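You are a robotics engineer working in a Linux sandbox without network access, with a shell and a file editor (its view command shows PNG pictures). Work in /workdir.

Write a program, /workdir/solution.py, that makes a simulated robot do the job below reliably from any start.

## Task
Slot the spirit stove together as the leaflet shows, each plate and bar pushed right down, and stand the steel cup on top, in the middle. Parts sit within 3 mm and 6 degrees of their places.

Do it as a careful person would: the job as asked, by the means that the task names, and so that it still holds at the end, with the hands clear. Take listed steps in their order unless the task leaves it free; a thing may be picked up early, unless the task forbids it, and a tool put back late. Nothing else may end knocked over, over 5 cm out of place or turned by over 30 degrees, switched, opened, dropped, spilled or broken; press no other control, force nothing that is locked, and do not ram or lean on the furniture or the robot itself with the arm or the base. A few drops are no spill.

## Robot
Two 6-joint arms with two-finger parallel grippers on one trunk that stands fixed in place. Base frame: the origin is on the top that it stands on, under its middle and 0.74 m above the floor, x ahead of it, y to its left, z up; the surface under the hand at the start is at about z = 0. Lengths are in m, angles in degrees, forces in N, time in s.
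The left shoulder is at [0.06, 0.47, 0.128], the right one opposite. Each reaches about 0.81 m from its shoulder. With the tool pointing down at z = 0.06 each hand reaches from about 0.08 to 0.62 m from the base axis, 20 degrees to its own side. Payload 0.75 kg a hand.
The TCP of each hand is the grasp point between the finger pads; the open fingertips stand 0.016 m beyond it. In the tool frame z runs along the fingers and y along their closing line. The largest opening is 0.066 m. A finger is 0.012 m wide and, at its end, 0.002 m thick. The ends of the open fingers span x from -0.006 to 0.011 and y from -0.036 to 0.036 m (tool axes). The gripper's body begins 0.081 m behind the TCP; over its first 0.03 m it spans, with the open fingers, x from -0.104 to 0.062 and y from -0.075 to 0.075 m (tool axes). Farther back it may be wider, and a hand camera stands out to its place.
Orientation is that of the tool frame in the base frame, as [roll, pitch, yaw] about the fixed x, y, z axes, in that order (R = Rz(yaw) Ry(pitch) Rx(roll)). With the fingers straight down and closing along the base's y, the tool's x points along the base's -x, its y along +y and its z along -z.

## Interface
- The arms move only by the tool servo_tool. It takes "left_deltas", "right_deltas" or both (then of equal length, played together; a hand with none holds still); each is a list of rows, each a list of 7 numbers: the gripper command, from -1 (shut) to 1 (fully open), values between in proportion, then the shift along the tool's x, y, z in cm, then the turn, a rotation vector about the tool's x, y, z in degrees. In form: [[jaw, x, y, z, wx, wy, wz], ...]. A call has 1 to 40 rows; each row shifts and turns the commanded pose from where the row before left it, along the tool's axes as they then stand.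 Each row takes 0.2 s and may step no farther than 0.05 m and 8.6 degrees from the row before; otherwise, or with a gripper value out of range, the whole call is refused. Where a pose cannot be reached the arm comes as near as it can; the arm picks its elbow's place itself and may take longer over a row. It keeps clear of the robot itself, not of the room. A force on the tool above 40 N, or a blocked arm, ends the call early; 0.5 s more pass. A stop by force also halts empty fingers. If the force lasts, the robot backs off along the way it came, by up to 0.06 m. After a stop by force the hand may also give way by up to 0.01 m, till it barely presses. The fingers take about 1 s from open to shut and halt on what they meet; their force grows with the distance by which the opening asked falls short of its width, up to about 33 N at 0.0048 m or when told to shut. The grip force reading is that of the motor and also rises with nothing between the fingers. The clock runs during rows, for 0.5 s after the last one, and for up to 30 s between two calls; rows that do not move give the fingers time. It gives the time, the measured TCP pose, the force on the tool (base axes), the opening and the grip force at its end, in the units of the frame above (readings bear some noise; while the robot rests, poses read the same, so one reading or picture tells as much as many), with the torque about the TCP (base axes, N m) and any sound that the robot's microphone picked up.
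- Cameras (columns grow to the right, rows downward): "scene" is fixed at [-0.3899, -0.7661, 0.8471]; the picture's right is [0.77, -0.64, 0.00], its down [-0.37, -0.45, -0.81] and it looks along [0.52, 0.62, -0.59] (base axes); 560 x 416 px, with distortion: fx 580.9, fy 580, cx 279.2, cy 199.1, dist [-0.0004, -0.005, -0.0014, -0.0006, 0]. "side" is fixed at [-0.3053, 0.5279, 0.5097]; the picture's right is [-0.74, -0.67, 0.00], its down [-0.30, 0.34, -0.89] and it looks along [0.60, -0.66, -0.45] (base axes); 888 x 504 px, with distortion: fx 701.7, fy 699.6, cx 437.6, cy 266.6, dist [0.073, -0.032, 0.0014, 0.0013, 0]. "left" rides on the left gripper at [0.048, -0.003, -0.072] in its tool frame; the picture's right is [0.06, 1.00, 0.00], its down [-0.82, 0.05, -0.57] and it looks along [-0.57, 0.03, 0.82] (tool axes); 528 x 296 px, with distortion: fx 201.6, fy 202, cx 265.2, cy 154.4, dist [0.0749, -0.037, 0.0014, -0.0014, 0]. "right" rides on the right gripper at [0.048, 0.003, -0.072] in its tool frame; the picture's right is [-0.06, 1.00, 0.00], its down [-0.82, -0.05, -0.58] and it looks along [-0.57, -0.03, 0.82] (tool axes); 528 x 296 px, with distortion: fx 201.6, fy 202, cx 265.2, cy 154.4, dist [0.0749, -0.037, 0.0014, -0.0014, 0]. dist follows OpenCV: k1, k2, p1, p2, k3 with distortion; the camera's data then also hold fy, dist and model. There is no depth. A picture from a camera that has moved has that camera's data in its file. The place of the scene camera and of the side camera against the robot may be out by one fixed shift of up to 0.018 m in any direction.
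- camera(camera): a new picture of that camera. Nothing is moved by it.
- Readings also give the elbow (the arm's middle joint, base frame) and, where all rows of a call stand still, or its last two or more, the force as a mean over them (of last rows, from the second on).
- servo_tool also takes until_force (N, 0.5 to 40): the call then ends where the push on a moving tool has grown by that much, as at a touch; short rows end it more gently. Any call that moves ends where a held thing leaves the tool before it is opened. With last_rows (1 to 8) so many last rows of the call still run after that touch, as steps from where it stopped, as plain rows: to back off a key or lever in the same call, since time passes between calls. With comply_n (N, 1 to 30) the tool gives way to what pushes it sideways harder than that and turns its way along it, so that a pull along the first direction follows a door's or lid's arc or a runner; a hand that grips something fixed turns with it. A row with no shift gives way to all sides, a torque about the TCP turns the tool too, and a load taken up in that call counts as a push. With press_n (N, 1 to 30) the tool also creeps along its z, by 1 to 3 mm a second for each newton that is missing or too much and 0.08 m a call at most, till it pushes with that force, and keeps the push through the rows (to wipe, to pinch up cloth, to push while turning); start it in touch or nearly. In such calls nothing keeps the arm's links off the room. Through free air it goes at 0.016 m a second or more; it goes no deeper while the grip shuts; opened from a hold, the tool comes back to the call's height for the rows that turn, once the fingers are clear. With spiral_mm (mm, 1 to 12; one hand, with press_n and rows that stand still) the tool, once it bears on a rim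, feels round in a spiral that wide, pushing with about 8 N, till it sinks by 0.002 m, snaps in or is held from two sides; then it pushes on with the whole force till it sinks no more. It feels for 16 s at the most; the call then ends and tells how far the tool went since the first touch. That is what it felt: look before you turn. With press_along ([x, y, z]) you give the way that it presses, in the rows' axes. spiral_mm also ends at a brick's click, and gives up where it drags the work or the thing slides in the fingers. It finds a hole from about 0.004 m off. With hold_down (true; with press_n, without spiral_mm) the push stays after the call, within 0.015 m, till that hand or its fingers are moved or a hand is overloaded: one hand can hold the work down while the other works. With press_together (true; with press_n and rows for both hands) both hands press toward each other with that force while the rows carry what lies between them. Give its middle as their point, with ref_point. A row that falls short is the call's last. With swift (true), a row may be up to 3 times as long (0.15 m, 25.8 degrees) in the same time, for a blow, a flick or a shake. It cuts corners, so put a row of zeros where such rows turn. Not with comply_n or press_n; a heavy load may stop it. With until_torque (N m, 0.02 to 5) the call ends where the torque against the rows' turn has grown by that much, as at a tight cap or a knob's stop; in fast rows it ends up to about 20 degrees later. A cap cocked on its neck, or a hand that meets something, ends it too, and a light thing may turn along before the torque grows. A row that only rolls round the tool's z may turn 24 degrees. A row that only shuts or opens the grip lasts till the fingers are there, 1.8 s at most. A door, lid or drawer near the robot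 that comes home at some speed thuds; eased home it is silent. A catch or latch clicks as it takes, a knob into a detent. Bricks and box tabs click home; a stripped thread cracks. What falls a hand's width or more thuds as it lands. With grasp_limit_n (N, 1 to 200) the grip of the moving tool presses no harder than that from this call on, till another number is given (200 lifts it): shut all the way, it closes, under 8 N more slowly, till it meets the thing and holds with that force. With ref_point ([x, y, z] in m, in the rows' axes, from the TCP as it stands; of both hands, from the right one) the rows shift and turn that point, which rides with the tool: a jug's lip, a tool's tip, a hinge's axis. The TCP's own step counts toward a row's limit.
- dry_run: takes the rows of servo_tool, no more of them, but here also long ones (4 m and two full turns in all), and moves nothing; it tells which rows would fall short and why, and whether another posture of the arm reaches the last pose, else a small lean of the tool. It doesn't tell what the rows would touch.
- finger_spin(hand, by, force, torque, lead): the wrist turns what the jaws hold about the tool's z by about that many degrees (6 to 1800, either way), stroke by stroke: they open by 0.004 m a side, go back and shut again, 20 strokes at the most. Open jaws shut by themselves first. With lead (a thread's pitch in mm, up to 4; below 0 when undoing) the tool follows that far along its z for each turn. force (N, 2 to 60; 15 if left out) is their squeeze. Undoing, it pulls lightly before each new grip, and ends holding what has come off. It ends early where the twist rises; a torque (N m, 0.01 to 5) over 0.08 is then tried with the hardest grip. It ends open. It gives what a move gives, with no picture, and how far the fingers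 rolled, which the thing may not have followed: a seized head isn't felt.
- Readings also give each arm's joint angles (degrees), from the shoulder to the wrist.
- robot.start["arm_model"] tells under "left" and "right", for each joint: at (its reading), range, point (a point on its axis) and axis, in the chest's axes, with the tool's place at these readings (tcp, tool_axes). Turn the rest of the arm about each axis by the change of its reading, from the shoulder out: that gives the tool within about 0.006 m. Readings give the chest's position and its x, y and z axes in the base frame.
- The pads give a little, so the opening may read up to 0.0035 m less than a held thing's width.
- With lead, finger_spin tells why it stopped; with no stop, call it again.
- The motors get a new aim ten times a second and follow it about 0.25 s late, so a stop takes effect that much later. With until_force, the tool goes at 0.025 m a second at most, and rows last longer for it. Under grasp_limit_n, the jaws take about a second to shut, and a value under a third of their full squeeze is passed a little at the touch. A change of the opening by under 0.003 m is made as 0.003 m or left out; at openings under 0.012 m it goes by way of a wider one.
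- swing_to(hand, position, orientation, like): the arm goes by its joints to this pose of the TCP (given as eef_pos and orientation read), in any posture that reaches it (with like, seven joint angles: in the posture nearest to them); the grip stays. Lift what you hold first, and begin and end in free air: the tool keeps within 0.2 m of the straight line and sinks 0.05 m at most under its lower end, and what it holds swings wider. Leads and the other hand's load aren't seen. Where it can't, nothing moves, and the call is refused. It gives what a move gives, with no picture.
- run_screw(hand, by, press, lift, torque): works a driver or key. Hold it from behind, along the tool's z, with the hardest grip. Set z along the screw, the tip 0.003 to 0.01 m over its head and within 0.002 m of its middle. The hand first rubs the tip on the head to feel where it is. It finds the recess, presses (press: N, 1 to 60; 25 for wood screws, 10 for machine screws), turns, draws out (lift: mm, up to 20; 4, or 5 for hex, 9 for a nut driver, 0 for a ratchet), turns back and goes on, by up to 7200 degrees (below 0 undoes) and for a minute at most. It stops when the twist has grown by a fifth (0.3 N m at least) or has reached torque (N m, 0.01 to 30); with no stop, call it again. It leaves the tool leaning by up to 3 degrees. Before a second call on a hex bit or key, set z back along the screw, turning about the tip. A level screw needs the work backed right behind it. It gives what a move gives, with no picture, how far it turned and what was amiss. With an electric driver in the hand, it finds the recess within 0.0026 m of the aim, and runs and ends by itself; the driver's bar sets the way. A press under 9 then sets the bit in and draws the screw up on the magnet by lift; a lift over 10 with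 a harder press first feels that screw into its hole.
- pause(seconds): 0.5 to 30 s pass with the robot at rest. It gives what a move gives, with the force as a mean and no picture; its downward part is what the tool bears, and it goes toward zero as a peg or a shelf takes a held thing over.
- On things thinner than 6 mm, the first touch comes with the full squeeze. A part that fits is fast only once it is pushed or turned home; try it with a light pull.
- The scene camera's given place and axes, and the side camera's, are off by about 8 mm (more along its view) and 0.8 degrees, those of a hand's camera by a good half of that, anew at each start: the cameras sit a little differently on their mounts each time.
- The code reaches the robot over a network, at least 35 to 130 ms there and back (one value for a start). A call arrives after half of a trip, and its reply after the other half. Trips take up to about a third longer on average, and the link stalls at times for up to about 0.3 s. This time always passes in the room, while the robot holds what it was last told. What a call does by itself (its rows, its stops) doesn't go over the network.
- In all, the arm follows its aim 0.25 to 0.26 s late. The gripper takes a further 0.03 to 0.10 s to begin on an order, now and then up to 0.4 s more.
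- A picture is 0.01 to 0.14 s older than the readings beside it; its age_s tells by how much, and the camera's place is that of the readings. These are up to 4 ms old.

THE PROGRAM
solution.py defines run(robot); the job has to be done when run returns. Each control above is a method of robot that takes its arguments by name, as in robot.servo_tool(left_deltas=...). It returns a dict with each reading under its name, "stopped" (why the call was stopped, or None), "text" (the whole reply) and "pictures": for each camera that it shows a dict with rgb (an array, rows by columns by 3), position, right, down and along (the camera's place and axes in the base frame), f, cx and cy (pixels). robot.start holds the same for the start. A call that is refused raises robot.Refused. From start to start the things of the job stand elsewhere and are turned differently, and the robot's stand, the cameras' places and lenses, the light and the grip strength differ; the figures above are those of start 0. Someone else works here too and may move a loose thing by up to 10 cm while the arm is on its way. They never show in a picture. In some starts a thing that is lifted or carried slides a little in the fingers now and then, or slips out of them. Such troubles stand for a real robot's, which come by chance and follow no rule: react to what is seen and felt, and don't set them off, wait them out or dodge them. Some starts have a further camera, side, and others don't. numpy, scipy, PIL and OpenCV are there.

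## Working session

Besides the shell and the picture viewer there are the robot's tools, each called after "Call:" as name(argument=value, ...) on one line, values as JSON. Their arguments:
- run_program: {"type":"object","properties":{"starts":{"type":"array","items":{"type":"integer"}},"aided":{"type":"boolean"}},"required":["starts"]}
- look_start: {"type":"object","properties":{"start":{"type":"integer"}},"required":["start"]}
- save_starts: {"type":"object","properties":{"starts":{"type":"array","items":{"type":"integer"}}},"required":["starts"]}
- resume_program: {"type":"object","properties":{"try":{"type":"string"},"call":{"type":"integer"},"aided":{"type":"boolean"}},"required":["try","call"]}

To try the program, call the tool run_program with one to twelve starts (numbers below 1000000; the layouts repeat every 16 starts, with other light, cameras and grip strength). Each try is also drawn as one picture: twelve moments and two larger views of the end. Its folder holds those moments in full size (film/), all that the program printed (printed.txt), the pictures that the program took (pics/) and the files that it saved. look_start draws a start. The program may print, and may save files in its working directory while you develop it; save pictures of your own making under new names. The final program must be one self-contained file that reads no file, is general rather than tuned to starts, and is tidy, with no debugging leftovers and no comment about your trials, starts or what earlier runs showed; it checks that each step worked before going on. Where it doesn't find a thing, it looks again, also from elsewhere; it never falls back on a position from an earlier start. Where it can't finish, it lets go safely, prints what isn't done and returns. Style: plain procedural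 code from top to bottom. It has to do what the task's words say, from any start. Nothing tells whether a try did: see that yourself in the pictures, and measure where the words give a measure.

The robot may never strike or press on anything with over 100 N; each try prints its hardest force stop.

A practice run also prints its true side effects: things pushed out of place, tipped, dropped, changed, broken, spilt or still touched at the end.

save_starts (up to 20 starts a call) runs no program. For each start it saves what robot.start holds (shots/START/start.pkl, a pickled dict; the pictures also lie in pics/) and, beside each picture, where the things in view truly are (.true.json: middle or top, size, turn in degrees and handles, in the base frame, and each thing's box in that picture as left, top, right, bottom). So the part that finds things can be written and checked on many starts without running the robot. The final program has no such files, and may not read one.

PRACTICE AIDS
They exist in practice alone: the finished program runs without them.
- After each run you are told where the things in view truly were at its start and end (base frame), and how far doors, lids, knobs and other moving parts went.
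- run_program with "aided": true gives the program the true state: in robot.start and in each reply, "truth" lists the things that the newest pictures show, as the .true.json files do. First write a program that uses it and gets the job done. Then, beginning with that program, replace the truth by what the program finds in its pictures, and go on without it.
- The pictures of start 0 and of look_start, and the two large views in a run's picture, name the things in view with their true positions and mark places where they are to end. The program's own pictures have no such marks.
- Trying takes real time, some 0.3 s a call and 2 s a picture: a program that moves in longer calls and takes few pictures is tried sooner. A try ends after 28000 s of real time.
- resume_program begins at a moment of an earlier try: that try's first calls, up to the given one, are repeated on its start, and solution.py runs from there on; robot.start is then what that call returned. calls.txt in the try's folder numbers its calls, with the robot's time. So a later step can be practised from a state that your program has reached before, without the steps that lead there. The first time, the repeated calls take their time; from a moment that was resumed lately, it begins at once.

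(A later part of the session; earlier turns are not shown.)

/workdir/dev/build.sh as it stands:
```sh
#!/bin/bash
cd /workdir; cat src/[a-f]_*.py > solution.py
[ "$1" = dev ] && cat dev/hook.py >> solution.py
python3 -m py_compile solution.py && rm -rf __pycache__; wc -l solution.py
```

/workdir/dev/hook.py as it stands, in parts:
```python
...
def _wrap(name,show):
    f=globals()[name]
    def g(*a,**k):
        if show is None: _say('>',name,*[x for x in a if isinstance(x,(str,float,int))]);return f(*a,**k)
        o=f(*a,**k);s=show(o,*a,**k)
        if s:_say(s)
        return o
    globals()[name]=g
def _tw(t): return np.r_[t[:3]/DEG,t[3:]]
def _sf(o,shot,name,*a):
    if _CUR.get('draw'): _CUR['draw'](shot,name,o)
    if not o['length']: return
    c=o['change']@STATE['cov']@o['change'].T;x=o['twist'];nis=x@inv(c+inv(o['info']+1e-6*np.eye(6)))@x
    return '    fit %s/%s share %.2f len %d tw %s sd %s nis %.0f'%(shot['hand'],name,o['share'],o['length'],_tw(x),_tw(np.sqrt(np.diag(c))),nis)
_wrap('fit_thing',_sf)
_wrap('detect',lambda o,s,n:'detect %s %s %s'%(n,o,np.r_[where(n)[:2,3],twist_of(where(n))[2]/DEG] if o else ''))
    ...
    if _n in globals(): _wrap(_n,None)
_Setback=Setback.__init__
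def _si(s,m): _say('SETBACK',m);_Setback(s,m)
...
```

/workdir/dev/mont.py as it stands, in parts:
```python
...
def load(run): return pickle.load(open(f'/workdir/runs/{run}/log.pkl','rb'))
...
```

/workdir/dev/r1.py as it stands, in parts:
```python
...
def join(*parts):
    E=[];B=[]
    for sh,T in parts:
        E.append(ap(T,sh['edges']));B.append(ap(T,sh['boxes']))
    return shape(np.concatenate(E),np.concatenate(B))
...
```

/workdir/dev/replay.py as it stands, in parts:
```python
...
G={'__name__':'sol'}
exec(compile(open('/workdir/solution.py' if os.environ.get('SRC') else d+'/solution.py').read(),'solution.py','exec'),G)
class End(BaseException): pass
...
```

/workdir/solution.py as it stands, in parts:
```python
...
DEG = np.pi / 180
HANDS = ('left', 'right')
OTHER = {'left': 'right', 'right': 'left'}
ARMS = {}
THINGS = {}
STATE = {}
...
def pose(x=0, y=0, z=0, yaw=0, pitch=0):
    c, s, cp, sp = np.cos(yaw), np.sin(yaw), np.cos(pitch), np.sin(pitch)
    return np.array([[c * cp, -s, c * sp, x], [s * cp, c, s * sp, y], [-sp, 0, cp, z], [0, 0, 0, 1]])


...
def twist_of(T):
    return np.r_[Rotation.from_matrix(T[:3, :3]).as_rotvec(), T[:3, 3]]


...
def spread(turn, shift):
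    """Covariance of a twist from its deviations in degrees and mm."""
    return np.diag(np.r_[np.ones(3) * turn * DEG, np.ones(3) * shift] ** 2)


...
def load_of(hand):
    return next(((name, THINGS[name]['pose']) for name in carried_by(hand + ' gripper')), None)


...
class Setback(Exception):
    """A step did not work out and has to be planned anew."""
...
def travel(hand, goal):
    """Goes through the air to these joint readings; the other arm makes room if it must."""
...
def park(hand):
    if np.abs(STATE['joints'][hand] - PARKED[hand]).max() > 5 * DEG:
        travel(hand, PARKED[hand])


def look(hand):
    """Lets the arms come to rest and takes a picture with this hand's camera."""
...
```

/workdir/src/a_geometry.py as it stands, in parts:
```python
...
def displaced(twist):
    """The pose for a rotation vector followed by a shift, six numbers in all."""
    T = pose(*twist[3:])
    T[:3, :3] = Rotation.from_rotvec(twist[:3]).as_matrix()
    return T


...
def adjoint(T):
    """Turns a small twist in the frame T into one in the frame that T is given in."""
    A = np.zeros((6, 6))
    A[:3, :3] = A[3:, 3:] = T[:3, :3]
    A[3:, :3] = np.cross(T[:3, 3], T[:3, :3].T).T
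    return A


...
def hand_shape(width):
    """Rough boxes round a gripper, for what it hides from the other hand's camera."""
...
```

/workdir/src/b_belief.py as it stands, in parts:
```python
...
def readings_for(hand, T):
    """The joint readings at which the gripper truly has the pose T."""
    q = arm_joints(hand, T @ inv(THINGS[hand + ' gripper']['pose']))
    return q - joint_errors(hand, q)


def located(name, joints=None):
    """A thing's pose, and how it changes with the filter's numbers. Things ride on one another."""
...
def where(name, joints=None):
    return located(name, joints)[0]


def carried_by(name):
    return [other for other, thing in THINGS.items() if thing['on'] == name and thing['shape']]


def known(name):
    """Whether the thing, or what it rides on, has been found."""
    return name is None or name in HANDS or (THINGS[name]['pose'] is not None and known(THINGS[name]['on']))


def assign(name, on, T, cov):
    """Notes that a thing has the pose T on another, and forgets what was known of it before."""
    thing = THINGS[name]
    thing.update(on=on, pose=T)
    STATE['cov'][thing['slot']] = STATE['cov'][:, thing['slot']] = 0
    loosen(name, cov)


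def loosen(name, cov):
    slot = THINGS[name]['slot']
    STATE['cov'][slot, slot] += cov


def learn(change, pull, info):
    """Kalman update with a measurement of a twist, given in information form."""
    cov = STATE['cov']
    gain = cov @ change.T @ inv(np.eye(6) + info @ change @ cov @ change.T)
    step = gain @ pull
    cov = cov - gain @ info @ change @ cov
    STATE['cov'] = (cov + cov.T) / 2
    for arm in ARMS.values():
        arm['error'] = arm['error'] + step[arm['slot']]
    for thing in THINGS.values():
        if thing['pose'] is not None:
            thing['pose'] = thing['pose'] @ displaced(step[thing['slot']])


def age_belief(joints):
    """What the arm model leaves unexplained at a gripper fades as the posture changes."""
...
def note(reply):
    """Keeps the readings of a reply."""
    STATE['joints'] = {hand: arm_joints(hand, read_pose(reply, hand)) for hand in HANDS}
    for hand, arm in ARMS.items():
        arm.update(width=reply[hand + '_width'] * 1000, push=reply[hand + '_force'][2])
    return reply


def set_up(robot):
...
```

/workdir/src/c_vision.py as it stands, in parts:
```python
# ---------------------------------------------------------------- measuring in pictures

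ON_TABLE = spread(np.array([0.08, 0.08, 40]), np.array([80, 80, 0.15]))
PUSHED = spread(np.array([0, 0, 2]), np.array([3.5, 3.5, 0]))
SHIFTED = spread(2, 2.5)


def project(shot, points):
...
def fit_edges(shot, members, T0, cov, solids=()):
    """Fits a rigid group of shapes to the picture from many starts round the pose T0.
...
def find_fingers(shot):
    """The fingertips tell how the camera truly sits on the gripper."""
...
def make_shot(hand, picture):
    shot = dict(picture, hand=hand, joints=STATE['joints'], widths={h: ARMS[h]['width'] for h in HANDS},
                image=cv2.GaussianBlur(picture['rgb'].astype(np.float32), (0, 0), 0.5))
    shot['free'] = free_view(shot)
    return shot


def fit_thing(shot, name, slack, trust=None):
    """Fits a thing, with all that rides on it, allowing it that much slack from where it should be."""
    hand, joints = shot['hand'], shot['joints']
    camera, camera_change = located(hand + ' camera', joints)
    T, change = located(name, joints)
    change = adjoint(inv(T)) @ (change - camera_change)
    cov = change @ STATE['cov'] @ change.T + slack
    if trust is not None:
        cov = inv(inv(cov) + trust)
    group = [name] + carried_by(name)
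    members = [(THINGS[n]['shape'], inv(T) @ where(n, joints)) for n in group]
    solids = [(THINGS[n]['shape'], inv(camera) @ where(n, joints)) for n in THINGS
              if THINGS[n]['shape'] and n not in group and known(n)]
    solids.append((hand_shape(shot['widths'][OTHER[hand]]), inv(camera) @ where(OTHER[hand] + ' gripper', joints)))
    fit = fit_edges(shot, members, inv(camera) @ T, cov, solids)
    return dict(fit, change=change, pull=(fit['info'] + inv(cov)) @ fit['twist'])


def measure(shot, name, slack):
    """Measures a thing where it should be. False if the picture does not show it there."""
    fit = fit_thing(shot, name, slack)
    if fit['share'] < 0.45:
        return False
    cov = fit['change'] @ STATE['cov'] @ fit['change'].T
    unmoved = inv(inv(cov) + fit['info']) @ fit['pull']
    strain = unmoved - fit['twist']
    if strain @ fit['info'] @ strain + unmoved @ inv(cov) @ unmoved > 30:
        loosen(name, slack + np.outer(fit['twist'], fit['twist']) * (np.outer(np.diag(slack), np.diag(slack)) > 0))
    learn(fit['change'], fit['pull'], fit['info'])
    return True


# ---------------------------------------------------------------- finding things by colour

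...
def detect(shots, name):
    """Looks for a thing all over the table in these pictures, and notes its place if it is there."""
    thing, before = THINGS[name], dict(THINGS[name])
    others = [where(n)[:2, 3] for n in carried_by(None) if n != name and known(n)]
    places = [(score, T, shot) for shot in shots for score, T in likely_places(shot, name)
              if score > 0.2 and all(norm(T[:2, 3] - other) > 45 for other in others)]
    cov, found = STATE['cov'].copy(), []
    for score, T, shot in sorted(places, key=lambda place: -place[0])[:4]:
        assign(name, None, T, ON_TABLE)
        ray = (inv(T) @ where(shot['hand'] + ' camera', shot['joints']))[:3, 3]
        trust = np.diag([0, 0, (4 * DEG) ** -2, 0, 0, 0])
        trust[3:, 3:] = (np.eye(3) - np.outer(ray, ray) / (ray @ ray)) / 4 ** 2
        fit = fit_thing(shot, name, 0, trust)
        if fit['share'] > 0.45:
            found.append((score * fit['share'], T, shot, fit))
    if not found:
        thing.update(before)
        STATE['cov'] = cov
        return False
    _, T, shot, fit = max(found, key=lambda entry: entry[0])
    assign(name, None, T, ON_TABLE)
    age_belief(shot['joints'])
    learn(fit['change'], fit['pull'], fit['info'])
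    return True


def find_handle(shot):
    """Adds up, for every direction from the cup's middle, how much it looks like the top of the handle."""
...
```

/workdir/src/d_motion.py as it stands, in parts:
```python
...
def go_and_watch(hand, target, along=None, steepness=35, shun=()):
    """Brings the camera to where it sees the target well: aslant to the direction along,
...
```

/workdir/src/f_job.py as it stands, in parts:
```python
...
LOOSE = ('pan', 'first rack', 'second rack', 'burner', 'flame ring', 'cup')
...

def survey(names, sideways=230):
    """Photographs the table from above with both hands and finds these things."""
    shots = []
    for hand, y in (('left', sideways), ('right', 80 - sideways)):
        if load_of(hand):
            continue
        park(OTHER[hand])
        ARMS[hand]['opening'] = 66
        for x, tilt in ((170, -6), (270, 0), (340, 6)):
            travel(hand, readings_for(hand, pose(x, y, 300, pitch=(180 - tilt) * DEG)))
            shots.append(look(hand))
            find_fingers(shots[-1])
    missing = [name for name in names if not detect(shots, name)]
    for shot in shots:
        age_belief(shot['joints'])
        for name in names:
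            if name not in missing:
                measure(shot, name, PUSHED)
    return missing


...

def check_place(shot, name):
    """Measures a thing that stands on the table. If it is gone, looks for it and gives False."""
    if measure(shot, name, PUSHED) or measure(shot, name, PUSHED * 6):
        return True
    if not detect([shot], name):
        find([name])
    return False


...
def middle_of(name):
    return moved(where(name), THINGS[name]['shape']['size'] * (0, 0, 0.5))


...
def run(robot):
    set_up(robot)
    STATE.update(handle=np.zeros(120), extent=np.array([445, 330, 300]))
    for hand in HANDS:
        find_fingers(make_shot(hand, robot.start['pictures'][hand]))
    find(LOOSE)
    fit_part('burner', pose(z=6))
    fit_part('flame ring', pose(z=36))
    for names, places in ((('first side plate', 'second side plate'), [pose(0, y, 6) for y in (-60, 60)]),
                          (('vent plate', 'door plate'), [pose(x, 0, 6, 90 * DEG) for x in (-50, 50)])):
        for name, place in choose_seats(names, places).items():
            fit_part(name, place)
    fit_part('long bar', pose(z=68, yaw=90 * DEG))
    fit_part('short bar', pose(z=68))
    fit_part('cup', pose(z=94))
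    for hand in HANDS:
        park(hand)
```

```bash
cd /workdir && export OMP_NUM_THREADS=1 OPENBLAS_NUM_THREADS=1; python3 - <<'EOF'
p='src/c_vision.py';s=open(p).read()
s=s.replace('''def measure(shot, name, slack):
    """Measures a thing where it should be. False if the picture does not show it there."""
    fit = fit_thing(shot, name, slack)
    if fit['share'] < 0.45:''','''def measure(shot, name, slack, trust=None):
    """Measures a thing where it should be. False if the picture does not show it there."""
    fit = fit_thing(shot, name, slack, trust)
    if fit['share'] < 0.42:''')
open(p,'w').write(s)
p='src/f_job.py';s=open(p).read()
a=s.index('def survey');b=s.index('def check_place')
s=s[:a]+'''def overview(sideways):
    """Photographs the table from above with the hands that are free."""
    shots = []
    for hand, y in (('left', sideways), ('right', 80 - sideways)):
        if load_of(hand):
            continue
        park(OTHER[hand])
        ARMS[hand]['opening'] = 66
        for x, tilt in ((170, -6), (270, 0), (340, 6)):
            travel(hand, readings_for(hand, pose(x, y, 300, pitch=(180 - tilt) * DEG)))
            shots.append(look(hand))
    return shots


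def find(names):
    """Looks for these things, if need be from several places. Gives the pictures."""
    shots = []
    for sideways in (230, 330, 130):
        shots += overview(sideways)
        names = [name for name in names if not detect(shots, name)]
        if not names:
            return shots
    raise Setback('cannot find the ' + ', '.join(names))


def survey():
    """Finds the things, then goes over the pictures afresh till places and arm errors agree."""
    cov, mounts = STATE['cov'].copy(), {hand: THINGS[hand + ' camera']['pose'] for hand in HANDS}
    shots = find(LOOSE)
    for trust in (None, inv(spread(1, 3)), inv(spread(0.6, 2))):
        before = np.concatenate([ARMS[hand]['error'] for hand in HANDS])
        if trust is not None:
            STATE['cov'] = cov.copy()
            for hand in HANDS:
                THINGS[hand + ' camera']['pose'] = mounts[hand]
            for name in LOOSE:
                T = where(name)
                assign(name, None, pose(*T[:2, 3], yaw=np.arctan2(T[1, 0], T[0, 0])), ON_TABLE)
        for shot in shots:
            age_belief(shot['joints'])
            for name in LOOSE:
                measure(shot, name, PUSHED, trust)
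        if trust is not None:
            shift_belief(-STATE['cov'][:, :24] @ np.linalg.pinv(cov[:24, :24]) @ before)


'''+s[b:]
s=s.replace("    find(LOOSE)\n    fit_part","    survey()\n    fit_part")
open(p,'w').write(s)
p='src/b_belief.py';s=open(p).read()
s=s.replace('''    step = gain @ pull
    cov = cov - gain @ info @ change @ cov
    STATE['cov'] = (cov + cov.T) / 2
    for arm''','''    cov = cov - gain @ info @ change @ cov
    STATE['cov'] = (cov + cov.T) / 2
    shift_belief(gain @ pull)


def shift_belief(step):
    for arm''')
open(p,'w').write(s)
EOF
cat > dev/t5.py <<'EOF'
import pickle,numpy as np,sys
exec(open('/workdir/solution.py').read())
_CUR['echo']=len(sys.argv)>1
start,rec=pickle.load(open('/workdir/runs/010_start0/rec.pkl','rb'))
class R: pass
r=R();r.start=start;set_up(r);STATE.update(handle=np.zeros(120), extent=np.array([445, 330, 300]))
for hand in HANDS: find_fingers(make_shot(hand,start['pictures'][hand]))
shots=[]
for n,k,o in rec:
    if n=='camera': shots.append(make_shot(k['camera'],o['pictures'][k['camera']]))
    else: note(o)
overview=lambda s:shots[:6]
survey()
def rep():
    print([(h,ARMS[h]['error']/DEG) for h in HANDS]);print([np.r_[where(n)[:3,3],twist_of(where(n))[2]/DEG] for n in LOOSE])
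rep()
_CUR['echo']=True
for s in shots[6:]:
    age_belief(s['joints']);measure(s,'pan',PUSHED)
rep()
EOF
dev/build.sh dev; python3 dev/t5.py 1 | tail -80 | cut -c1-250
```

```text
1342 solution.py
  0    0.0     fit left/first rack share 0.54 len 2234 tw [ 0.5 -0.4  0.2 -1.  -6.4  1.1] sd [ 0.6  0.6 40.1 80.4 80.5  3.4] nis 1
  0    0.0     fit left/second rack share 0.67 len 1035 tw [0.1 0.2 0.4 5.4 8.8 1.1] sd [ 0.2  0.3 40.1 83.1 80.2  1.1] nis 1
  0    0.0     fit left/burner share 0.48 len 313 tw [-0.   0.2 -0.  -6.6 -7.9 -1.1] sd [ 0.1  0.3 40.1 80.2 81.3  1.5] nis 0
  0    0.0     fit left/flame ring share 0.63 len 129 tw [ 0.   0.  -0.  -5.8 -6.5 -0.1] sd [ 0.1  0.3 40.1 80.6 80.8  1. ] nis 0
  0    0.0     fit left/pan share 0.57 len 2270 tw [-0.   0.   0.   0.8  3.6 -1. ] sd [0.3 0.4 0.3 3.1 4.6 2.9] nis 2
  0    0.0     fit left/first rack share 0.54 len 1724 tw [-0.   0.1 -0.  -0.3  0.5  0.3] sd [0.2 0.2 0.2 0.6 0.5 0.9] nis 1
  0    0.0     fit left/second rack share 0.71 len 592 tw [ 0.   0.  -0.1  1.1 -1.3 -0. ] sd [0.1 0.2 0.3 0.6 0.6 0.5] nis 8
  0    0.0     fit left/burner share 0.59 len 352 tw [-0.   0.  -0.  -4.5  0.3 -0.2] sd [ 0.1  0.2 40.   1.   0.5  0.9] nis 25
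  0    0.0     fit left/pan share 0.62 len 526 tw [-0.  -0.  -0.1 -0.5 -1.5  0.1] sd [0.2 0.3 0.2 1.5 1.3 1.2] nis 1
  0    0.0     fit left/burner share 0.59 len 410 tw [ 0.  -0.1  0.   0.9 -0.6  0.6] sd [ 0.2  0.2 40.   0.8  0.6  1.2] nis 2
  0    0.0     fit left/flame ring share 0.76 len 264 tw [-0.  -0.   0.  -0.4 -1.   0.2] sd [ 0.1  0.2 40.   0.7  0.7  0.8] nis 2
  0    0.0     fit left/cup share 0.70 len 277 tw [ 0.1  0.1  0.   3.6  3.  -0.5] sd [ 0.1  0.2 40.  80.6 80.3  1. ] nis 0
  0    0.0     fit right/pan share 0.69 len 2185 tw [ 0.3  0.3 -1.6  3.9  0.3 -1.9] sd [ 3.4  2.2  2.6 23.8 24.6 22.2] nis 1
  0    0.0     fit right/first rack share 0.82 len 1173 tw [-0.1  0.2 -0.2  1.5 -1.1  0.1] sd [0.2 0.4 0.2 0.6 0.5 0.9] nis 21
  0    0.0     fit right/second rack share 0.68 len 2290 tw [ 0.3 -0.3  0.   0.2  2.2  3.1] sd [0.2 0.2 0.2 0.5 0.5 1.1] nis 23
  0    0.0     fit right/cup share 0.69 len 241 tw [ 0.   0.1 -0.  -1.8  4.1 -0.6] sd [ 0.1  0.2 40.   0.6  1.   0.7] nis 19
  0    0.0     fit right/pan share 0.70 len 1522 tw [-0.   0.1  0.1  0.5 -3.8 -0.2] sd [0.3 0.3 0.2 1.9 2.7 1.9] nis 4
  0    0.0     fit right/second rack share 0.69 len 1104 tw [ 0.1  0.  -0.1 -0.1 -1.   1.3] sd [0.1 0.2 0.1 0.5 0.3 0.9] nis 9
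  0    0.0     fit right/flame ring share 0.79 len 256 tw [-0.  -0.   0.   0.2  0.1 -0. ] sd [ 0.1  0.2 40.   0.3  0.3  0.4] nis 0
  0    0.0     fit right/cup share 0.69 len 287 tw [ 0.   0.   0.  -1.1  0.6 -0.2] sd [ 0.1  0.1 40.   0.5  0.4  0.6] nis 6
  0    0.0     fit right/burner share 0.71 len 478 tw [ 0.1 -0.1 -0.  -0.7  3.1  1.1] sd [ 0.2  0.2 40.   1.7  1.5  1.7] nis 3
  0    0.0     fit right/flame ring share 0.75 len 335 tw [ 0.  -0.   0.   0.  -1.8 -0.2] sd [ 0.1  0.2 40.   0.6  0.6  0.5] nis 11
  0    0.0     fit right/cup share 0.69 len 350 tw [ 0.  -0.   0.  -0.8 -0.3 -0.3] sd [ 0.1  0.2 40.   0.7  0.4  0.9] nis 2
  0    0.0     fit left/pan share 0.51 len 1095 tw [ 0.3  0.2 -0.1  4.6  5.8 -1.7] sd [ 2.7  2.8 40.1 83.8 83.4 22.6] nis 0
  0    0.0     fit left/first rack share 0.54 len 2236 tw [ 0.5 -0.4  0.3  4.7  1.7  0.5] sd [ 0.6  0.6 40.1 80.4 80.5  3.3] nis 2
  0    0.0     fit left/second rack share 0.67 len 1037 tw [ 0.1  0.2 -0.2 -0.5  2.9  0.9] sd [ 0.2  0.3 40.1 83.  80.2  1.1] nis 0
  0    0.0     fit left/burner share 0.58 len 315 tw [-0.   0.  -0.  -1.8 -2.3 -0.3] sd [ 0.1  0.3 40.1 80.2 81.2  1.4] nis 0
  0    0.0     fit left/flame ring share 0.67 len 128 tw [ 0.  -0.  -0.  -1.1 -2.   0.1] sd [ 0.1  0.3 40.1 80.6 80.7  1. ] nis 0
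  0    0.0     fit left/pan share 0.57 len 2271 tw [-0.   0.   0.   1.6 -0.9 -0.8] sd [0.3 0.4 0.3 2.8 4.5 2.8] nis 1
  0    0.0     fit left/first rack share 0.54 len 1715 tw [-0.   0.1 -0.1  1.  -0.2  0.3] sd [0.2 0.2 0.2 0.6 0.5 0.8] nis 4
  0    0.0     fit left/second rack share 0.71 len 581 tw [ 0.   0.  -0.2 -0.9  1.7  0.2] sd [0.1 0.2 0.3 0.6 0.6 0.5] nis 12
  0    0.0     fit left/burner share 0.59 len 348 tw [ 0.  -0.  -0.   1.7  0.4  0.2] sd [ 0.1  0.2 40.   1.   0.5  0.9] nis 4
  0    0.0     fit left/cup share 0.25 len 57 tw [ 0.   0.  -0.   1.3  1.7 -0.2] sd [ 0.1  0.2 40.  80.8 80.3  0.8] nis 0
  0    0.0     fit left/pan share 0.63 len 527 tw [-0.  -0.1 -0.   0.9 -0.6  0.2] sd [0.2 0.3 0.2 1.4 1.3 1.2] nis 1
  0    0.0     fit left/burner share 0.58 len 409 tw [ 0.  -0.1  0.   1.2 -0.2  0.6] sd [ 0.1  0.2 40.   0.8  0.6  1.2] nis 4
  0    0.0     fit left/flame ring share 0.76 len 264 tw [-0.  -0.   0.  -0.9  0.2  0.1] sd [ 0.1  0.2 40.   0.7  0.7  0.8] nis 2
  0    0.0     fit left/cup share 0.29 len 239 tw [-0.  -0.   0.   1.2 -0.5  0.4] sd [ 0.1  0.2 40.  80.8 80.2  1. ] nis 0
  0    0.0     fit right/pan share 0.59 len 2130 tw [ 0.6  0.8 -0.7 -9.2 -6.6 -4.9] sd [ 3.4  2.2  2.6 24.1 24.5 22.4] nis 4
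  0    0.0     fit right/first rack share 0.80 len 1178 tw [-0.1 -0.1 -0.2 -0.4  0.6 -0.2] sd [0.3 0.5 0.2 0.7 0.5 1. ] nis 4
  0    0.0     fit right/second rack share 0.68 len 2287 tw [ 0.7 -0.1 -0.1  4.  -1.   5.5] sd [0.2 0.2 0.2 0.5 0.5 1.3] nis 71
  0    0.0     fit right/cup share 0.70 len 239 tw [-0.  -0.  -0.   8.1  3.7  0.5] sd [ 0.1  0.2 40.  80.2 80.1  0.7] nis 0
  0    0.0     fit right/pan share 0.70 len 1527 tw [-0.1  0.  -0.1 -0.8 -2.3 -0.6] sd [0.3 0.3 0.2 1.8 2.8 1.9] nis 2
  0    0.0     fit right/second rack share 0.69 len 1105 tw [ 0.2  0.1  0.  -1.3  0.   1.5] sd [0.1 0.2 0.2 0.5 0.3 0.9] nis 10
  0    0.0     fit right/flame ring share 0.79 len 257 tw [-0.   0.   0.  -0.3 -0.8 -0.1] sd [ 0.1  0.2 40.   0.3  0.4  0.5] nis 3
  0    0.0     fit right/cup share 0.70 len 283 tw [ 0.   0.   0.  -0.1 -1.4 -0.2] sd [ 0.1  0.2 40.   0.7  0.4  0.7] nis 7
  0    0.0     fit right/burner share 0.70 len 482 tw [-0.1 -0.   0.  -0.9 -0.5 -0.7] sd [ 0.2  0.2 40.   1.7  1.5  1.7] nis 0
  0    0.0     fit right/flame ring share 0.74 len 335 tw [ 0.  -0.   0.  -0.2 -0.4 -0.2] sd [ 0.1  0.2 40.   0.6  0.6  0.5] nis 1
  0    0.0     fit right/cup share 0.68 len 348 tw [ 0.   0.   0.   0.5 -0.5 -0.3] sd [ 0.1  0.2 40.   0.8  0.5  0.9] nis 1
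[('left', array([ 2.4, -0.4, -0.2, -6. ,  0.8, -0.3,  0. , -0. , -0.1,  0.3,  0.2,  0. ])), ('right', array([ 1.7, -0.5,  0.2, -4.7, -1.5,  0.1,  0. ,  0. ,  0.1, -0.9, -1.2,  0. ]))]
[array([255.2,   8.7,  -0.2, -18.8]), array([194.6, 210.7,   0.1, -13.9]), array([ 220.9, -242.7,    0.1, -173.2]), array([488.1, 203.3,   0. ,   0.2]), array([399.6,  58.4,  -0.1,   0.7]), array([ 463.7, -218.2,   -0. ,   -0.2])]
  0    0.0     fit left/pan share 0.68 len 4206 tw [-0.6 -0.3 -0.1 -2.6 -2.2  2.6] sd [0.4 0.6 0.5 2.4 2.  2.7] nis 4
  0    0.0     fit left/pan share 0.68 len 3938 tw [-0.2 -0.2  0.   0.2 -0.  -0.9] sd [0.2 0.2 0.2 0.6 0.6 0.5] nis 5
  0    0.0     fit left/pan share 0.61 len 3524 tw [-0.2 -0.  -0.3  1.4 -0.9 -1.2] sd [0.3 0.3 0.2 1.  1.  0.8] nis 5
  0    0.0     fit left/pan share 0.67 len 3595 tw [-0.  -0.1  0.1 -0.6  0.7  0.4] sd [0.2 0.2 0.2 0.5 0.6 0.5] nis 5
  0    0.0     fit left/pan share 0.68 len 3009 tw [-0.1 -0.1 -0.2  0.5  0.3  0.2] sd [0.2 0.2 0.2 0.6 0.6 0.5] nis 3
  0    0.0     fit left/pan share 0.69 len 3959 tw [ 0.5 -0.9  0.1  1.3  2.5 -0.7] sd [0.4 0.3 0.3 0.8 1.1 0.8] nis 13
  0    0.0     fit left/pan share 0.61 len 2766 tw [-0.  -0.   0.1 -0.9  0.3  0.3] sd [0.2 0.2 0.2 0.7 0.9 0.8] nis 5
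  0    0.0     fit left/pan share 0.62 len 3334 tw [ 0.  -0.   0.1  0.1  0.2  0.1] sd [0.2 0.2 0.2 0.6 0.6 0.5] nis 1
  0    0.0     fit left/pan share 0.67 len 3855 tw [ 0.1 -0.1  0.   0.5  0.   0.3] sd [0.2 0.2 0.2 0.5 0.5 0.4] nis 2
  0    0.0     fit left/pan share 0.62 len 2923 tw [ 0.1 -0.   0.   0.6 -0.7  0.5] sd [0.2 0.2 0.2 0.8 0.7 0.7] nis 5
  0    0.0     fit left/pan share 0.62 len 3529 tw [ 0.1 -0.1  0.1  0.4  0.3  0.1] sd [0.2 0.2 0.2 0.5 0.5 0.4] nis 2
  0    0.0     fit left/pan share 0.68 len 3674 tw [ 0.  -0.   0.   0.1  0.4  0.4] sd [0.2 0.2 0.2 0.5 0.5 0.4] nis 2
  0    0.0     fit left/pan share 0.64 len 2716 tw [ 0.1  0.  -0.  -0.1 -0.5 -0. ] sd [0.2 0.2 0.2 0.8 0.7 0.7] nis 2
  0    0.0     fit left/pan share 0.67 len 4184 tw [ 0.2 -0.1  0.   0.6  0.5  0.4] sd [0.2 0.2 0.2 0.7 0.6 0.6] nis 3
  0    0.0     fit right/pan share 0.69 len 3894 tw [ 0.3 -0.3  0.4 -5.5  2.4  5. ] sd [0.3 0.4 0.4 1.7 1.1 1.7] nis 28
  0    0.0     fit right/pan share 0.68 len 3808 tw [ 0.2 -0.1 -0.1 -0.2  0.5  0.8] sd [0.2 0.2 0.2 0.6 0.8 0.5] nis 3
  0    0.0     fit right/pan share 0.73 len 2664 tw [ 0.1 -0.3 -0.2  0.6  0.4  1.8] sd [0.3 0.3 0.3 1.6 1.4 1.4] nis 4
  0    0.0     fit right/pan share 0.67 len 3450 tw [ 0.   0.  -0.1 -0.7 -0.8  0.1] sd [0.2 0.2 0.2 0.8 0.6 0.6] nis 5
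  0    0.0     fit right/pan share 0.71 len 3847 tw [ 0.1  0.1 -0.2 -0.4  0.   0.1] sd [0.2 0.2 0.2 0.6 0.6 0.5] nis 1
  0    0.0     fit right/pan share 0.72 len 2514 tw [ 0.1 -0.3 -0.1  1.   0.8  1.4] sd [0.2 0.2 0.2 0.8 0.7 0.8] nis 5
  0    0.0     fit right/pan share 0.73 len 3897 tw [ 0.1  0.2 -0.2 -1.  -0.5  0.5] sd [0.3 0.2 0.2 0.7 0.8 0.8] nis 7
  0    0.0     fit right/pan share 0.74 len 3865 tw [ 0.1  0.2 -0.  -0.3 -0.2 -0.1] sd [0.2 0.2 0.2 0.6 0.5 0.5] nis 2
  0    0.0     fit right/pan share 0.73 len 2534 tw [ 0.2 -0.1 -0.4 -0.2  0.1  0.9] sd [0.2 0.2 0.2 0.9 0.7 0.9] nis 7
  0    0.0     fit right/pan share 0.73 len 4148 tw [ 0.1  0.2 -0.2 -0.6 -0.6  0.2] sd [0.2 0.2 0.3 0.9 0.6 0.6] nis 5
  0    0.0     fit right/pan share 0.74 len 3698 tw [ 0.1  0.3 -0.  -0.  -0.1  0.1] sd [0.2 0.2 0.2 0.6 0.5 0.5] nis 3
  0    0.0     fit right/pan share 0.73 len 2588 tw [ 0.1  0.1 -0.2 -0.2 -0.5  0.1] sd [0.2 0.2 0.2 0.9 0.7 0.8] nis 4
  0    0.0     fit right/pan share 0.67 len 3551 tw [ 0.2  0.2 -0.2 -0.3  0.   0. ] sd [0.2 0.2 0.2 0.6 0.6 0.6] nis 3
  0    0.0     fit right/pan share 0.75 len 3889 tw [0.  0.3 0.  0.2 0.1 0.2] sd [0.2 0.2 0.2 0.5 0.5 0.5] nis 3
[('left', array([ 2.5, -0.5,  0.9, -6.4,  1.5, -0.1,  0. ,  0. , -0.3, -0.1,  0.2,  0. ])), ('right', array([ 1.3, -0.1,  0.6, -3.9, -1.1, -0.2,  0. ,  0. , -0.1,  0.3,  0.1,  0. ]))]
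[array([252.9,  11.1,  -0.1, -18.8]), array([192.3, 213.1,   0.3, -13.9]), array([ 219.4, -240.3,    0.1, -173. ]), array([485.5, 205.5,   0. ,   0.2]), array([397.1,  60.8,  -0.1,   0.6]), array([ 460.7, -214.9,   -0.1,   -0.3])]
```

```bash
cd /workdir && export OMP_NUM_THREADS=1 OPENBLAS_NUM_THREADS=1; python3 - <<'EOF'
p='src/c_vision.py';s=open(p).read()
a=s.index('def fit_thing');b=s.index('# ---------------------------------------------------------------- finding things by colour')
s=s[:a]+'''def expected(shot, name):
    """Where a thing should be in the camera's frame, and how that changes with the filter's numbers."""
    camera, camera_change = located(shot['hand'] + ' camera', shot['joints'])
    T, change = located(name, shot['joints'])
    return inv(camera) @ T, adjoint(inv(T)) @ (change - camera_change)


def fit_thing(shot, name, slack, trust=0):
    """Fits a thing, with all that rides on it, allowing it that much slack from where it should be."""
    other, joints = OTHER[shot['hand']], shot['joints']
    back = inv(where(shot['hand'] + ' camera', joints))
    T, change = expected(shot, name)
    cov = change @ STATE['cov'] @ change.T
    search = inv(cov + slack) + trust
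    group = [name] + carried_by(name)
    members = [(THINGS[n]['shape'], inv(T) @ back @ where(n, joints)) for n in group]
    solids = [(THINGS[n]['shape'], back @ where(n, joints)) for n in THINGS
              if THINGS[n]['shape'] and n not in group and known(n)]
    solids.append((hand_shape(shot['widths'][other]), back @ where(other + ' gripper', joints)))
    fit = fit_edges(shot, members, T, inv(search), solids)
    unmoved = inv(inv(cov) + fit['info']) @ (fit['info'] + search) @ fit['twist']
    surprise = (unmoved - fit['twist']) @ fit['info'] @ (unmoved - fit['twist']) + unmoved @ inv(cov) @ unmoved
    return dict(fit, shot=shot, name=name, seen=T @ displaced(fit['twist']), slope=search @ fit['twist'], surprise=surprise)


def absorb(fit, weight=1):
    T, change = expected(fit['shot'], fit['name'])
    learn(change, weight * (fit['info'] @ twist_of(inv(T) @ fit['seen']) + fit['slope']), weight * fit['info'])


def measure(shot, name, slack):
    """Measures a thing where it should be. False if the picture does not show it there."""
    fit = fit_thing(shot, name, slack)
    if fit['share'] < ENOUGH:
        return False
    if fit['surprise'] > 30:
        loosen(name, slack + np.outer(fit['twist'], fit['twist']) * (np.outer(np.diag(slack), np.diag(slack)) > 0))
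    absorb(fit)
    return True


'''+s[b:]
s=s.replace("SHIFTED = spread(2, 2.5)\n","SHIFTED = spread(2, 2.5)\nENOUGH = 0.42\n")
s=s.replace('''        if fit['share'] > 0.45:
            found.append((score * fit['share'], T, shot, fit))''','''        if fit['share'] > ENOUGH:
            found.append((score * fit['share'], T, fit))''')
s=s.replace('''    _, T, shot, fit = max(found, key=lambda entry: entry[0])
    assign(name, None, T, ON_TABLE)
    age_belief(shot['joints'])
    learn(fit['change'], fit['pull'], fit['info'])''','''    _, T, fit = max(found, key=lambda entry: entry[0])
    assign(name, None, T, ON_TABLE)
    age_belief(fit['shot']['joints'])
    absorb(fit)''')
open(p,'w').write(s)
p='src/f_job.py';s=open(p).read()
a=s.index('def survey');b=s.index('def check_place')
s=s[:a]+'''def settle(shots, cov, mounts):
    """Goes over the pictures afresh, from the first uncertainty, so that early guesses leave no trace."""
    fits = []
    for shot in shots:
        age_belief(shot['joints'])
        fits.append([fit_thing(shot, name, spread(0.7, 2.5)) for name in LOOSE])
    for _ in range(2):
        errors = np.concatenate([ARMS[hand]['error'] for hand in HANDS])
        STATE['cov'] = cov.copy()
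        for hand in HANDS:
            THINGS[hand + ' camera']['pose'] = mounts[hand]
        for name in LOOSE:
            T = where(name)
            assign(name, None, pose(*T[:2, 3], yaw=np.arctan2(T[1, 0], T[0, 0])), ON_TABLE)
        for shot, some in zip(shots, fits):
            age_belief(shot['joints'])
            for fit in some:
                if fit['share'] > ENOUGH:
                    absorb(fit, min(fit['share'] / 0.65, 1) ** 4 / (1 + (fit['surprise'] / 25) ** 2))
        shift_belief(-STATE['cov'][:, :24] @ np.linalg.pinv(cov[:24, :24]) @ errors)


def survey():
    """Finds the things, and learns the arms' errors from pictures of them from several sides."""
    cov, mounts = STATE['cov'].copy(), {hand: THINGS[hand + ' camera']['pose'] for hand in HANDS}
    shots = find(LOOSE)
    for hand, rack in (('right', 'second rack'), ('left', 'first rack')):
        park(OTHER[hand])
        sides = []
        for name, steepness in (('pan', 55), ('pan', 35), (rack, 60), ('cup', 70))[:3 + (hand == 'right')]:
            sides.append(go_and_watch(hand, middle_of(name), None, steepness, sides))
            shots.append(look(hand))
            find_fingers(shots[-1])
            check_place(shots[-1], name)
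    for _ in range(2):
        settle(shots, cov, mounts)
    for shot in shots:
        find_handle(shot)


'''+s[b:]
open(p,'w').write(s)
p='dev/hook.py';s=open(p).read()
a=s.index("    c=o['change']");b=s.index("_wrap('fit_thing'")
s=s[:a]+'''    if _CUR.get('quiet'): return
    return '    fit %s/%s share %.2f len %d tw %s chi %.0f'%(shot['hand'],name,o['share'],o['length'],_tw(o['twist']),o['surprise'])
'''+s[b:]
s=s.replace("_Setback=Setback.__init__","""_wrap('settle',lambda o,*a:'settled %s %s'%([ARMS[h]['error']/DEG for h in HANDS],[np.r_[where(n)[:2,3],twist_of(where(n))[2]/DEG] for n in LOOSE]))
_Setback=Setback.__init__""")
open(p,'w').write(s)
EOF
dev/build.sh dev
```

```text
1372 solution.py
```

Call:
run_program(starts=[5,0])

```text
start 5: the program ran to its end; ended at 153 s after 144 calls; force stops 0; side effects: st burner is still touched; picture: runs/011_start5/film.png
truly, at the start (base frame, m): stove pan middle [0.202, 0.011, 0.011], turned -83.0 degrees; side plate middle [0.239, 0.225, 0.05], turned 9.0 degrees; side plate middle [0.28, -0.262, 0.05], turned 1.0 degrees; door plate middle [0.279, -0.212, 0.05], turned 1.0 degrees; vent plate middle [0.231, 0.275, 0.05], turned 9.0 degrees; long pot bar middle [0.247, 0.176, 0.025], turned 9.0 degrees; short pot bar middle [0.278, -0.162, 0.025], turned 1.0 degrees; spirit burner middle [0.451, 0.179, 0.019], turned 166.0 degrees; flame ring middle [0.368, 0.072, 0.008], turned -159.0 degrees; steel cup middle [0.424, -0.179, 0.035], turned 65.0 degrees; plate rest middle [0.279, -0.212, 0.011], turned -89.0 degrees; plate rest middle [0.239, 0.225, 0.011], turned -81.0 degrees; stove leaflet middle [0.656, 0.093, 0.133], turned -90.0 degrees; penlight cell middle [0.265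, -0.48, 0.012], turned -90.0 degrees; green flashlight middle [0.38, -0.535, 0.073], turned -81.0 degrees; penlight cell middle [0.265, -0.52, 0.012], turned -90.0 degrees
truly, at the end (base frame, m): stove pan middle [0.202, 0.011, 0.011], turned -83.0 degrees; side plate middle [0.239, 0.225, 0.05], turned 9.0 degrees; side plate middle [0.28, -0.262, 0.05], turned 1.0 degrees; door plate middle [0.279, -0.212, 0.05], turned 1.0 degrees; vent plate middle [0.231, 0.275, 0.05], turned 9.0 degrees; long pot bar middle [0.247, 0.176, 0.025], turned 9.0 degrees; short pot bar middle [0.278, -0.162, 0.025], turned 1.0 degrees; spirit burner middle [0.199, 0.008, 0.052], turned -95.0 degrees; flame ring middle [0.368, 0.072, 0.008], turned -159.0 degrees; steel cup middle [0.424, -0.179, 0.035], turned 65.0 degrees; plate rest middle [0.279, -0.212, 0.011], turned -89.0 degrees; plate rest middle [0.239, 0.225, 0.011], turned -81.0 degrees; penlight cell middle [0.265, -0.48, 0.012], turned -90.0 degrees; battery rest middle [0.265, -0.56, 0.004], turned -90.0 degrees; d cell middle [0.265, -0.569, 0.022], turned -90.0 degrees; green flashlight middle [0.38, -0.535, 0.073], turned -81.0 degrees
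 None: _say('>',name,*[x for x in a if isinstance(x,(str,float,int))]);return f(*a,**k)
                                                                                            ~^^^^^^^^
  File "solution.py", line 1335, in g
    o=f(*a,**k);s=show(o,*a,**k)
  File "solution.py", line 1257, in set_down
    raise Setback(f'the {name} does not go in')
<run_path>.Setback: the burner does not go in

144  153.1 SETBACK the burner does not go in

start 0: the program ran to its end; ended at 160 s after 151 calls; force stops 0; side effects: st burner is still touched; picture: runs/011_start0/film.png
truly, at the start (base frame, m): stove pan middle [0.25, 0.016, 0.011], turned -109.0 degrees; side plate middle [0.193, 0.217, 0.05], turned -15.0 degrees; side plate middle [0.221, -0.285, 0.05], turned 6.0 degrees; door plate middle [0.215, -0.235, 0.05], turned 6.0 degrees; vent plate middle [0.206, 0.266, 0.05], turned -15.0 degrees; long pot bar middle [0.18, 0.169, 0.025], turned -15.0 degrees; short pot bar middle [0.21, -0.185, 0.025], turned 6.0 degrees; spirit burner middle [0.483, 0.207, 0.019], turned -16.0 degrees; flame ring middle [0.394, 0.064, 0.008], turned -155.0 degrees; steel cup middle [0.448, -0.224, 0.035], turned -120.0 degrees; plate rest middle [0.215, -0.235, 0.011], turned -84.0 degrees; plate rest middle [0.193, 0.217, 0.011], turned -105.0 degrees; stove leaflet middle [0.645, -0.074, 0.133], turned -84.0 degrees; penlight cell middle [0.265, -0.48, 0.012], turned -90.0 degrees; green flashlight middle [0.38, -0.535, 0.073], turned -81.0 degrees; penlight cell middle [0.265, -0.52, 0.012], turned -90.0 degrees
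truly, at the end (base frame, m): stove pan middle [0.312, -0.06, 0.011], turned -109.0 degrees; side plate middle [0.193, 0.217, 0.05], turned -15.0 degrees; side plate middle [0.221, -0.285, 0.05], turned 6.0 degrees; door plate middle [0.215, -0.235, 0.05], turned 6.0 degrees; vent plate middle [0.206, 0.266, 0.05], turned -15.0 degrees; long pot bar middle [0.18, 0.169, 0.025], turned -15.0 degrees; short pot bar middle [0.21, -0.185, 0.025], turned 6.0 degrees; spirit burner middle [0.309, -0.06, 0.042], turned -52.0 degrees; flame ring middle [0.394, 0.064, 0.008], turned -155.0 degrees; steel cup middle [0.448, -0.224, 0.035], turned -120.0 degrees; plate rest middle [0.215, -0.235, 0.011], turned -84.0 degrees; plate rest middle [0.193, 0.217, 0.011], turned -105.0 degrees; stove leaflet middle [0.645, -0.074, 0.133], turned -84.0 degrees; penlight cell middle [0.265, -0.48, 0.012], turned -90.0 degrees; penlight cell middle [0.265, -0.52, 0.012], turned -90.0 degrees; green flashlight middle [0.38, -0.535, 0.073], turned -81.0 degrees
 None: _say('>',name,*[x for x in a if isinstance(x,(str,float,int))]);return f(*a,**k)
                                                                                            ~^^^^^^^^
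  File "solution.py", line 1335, in g
    o=f(*a,**k);s=show(o,*a,**k)
  File "solution.py", line 1257, in set_down
    raise Setback(f'the {name} does not go in')
<run_path>.Setback: the burner does not go in

151  160.3 SETBACK the burner does not go in
```

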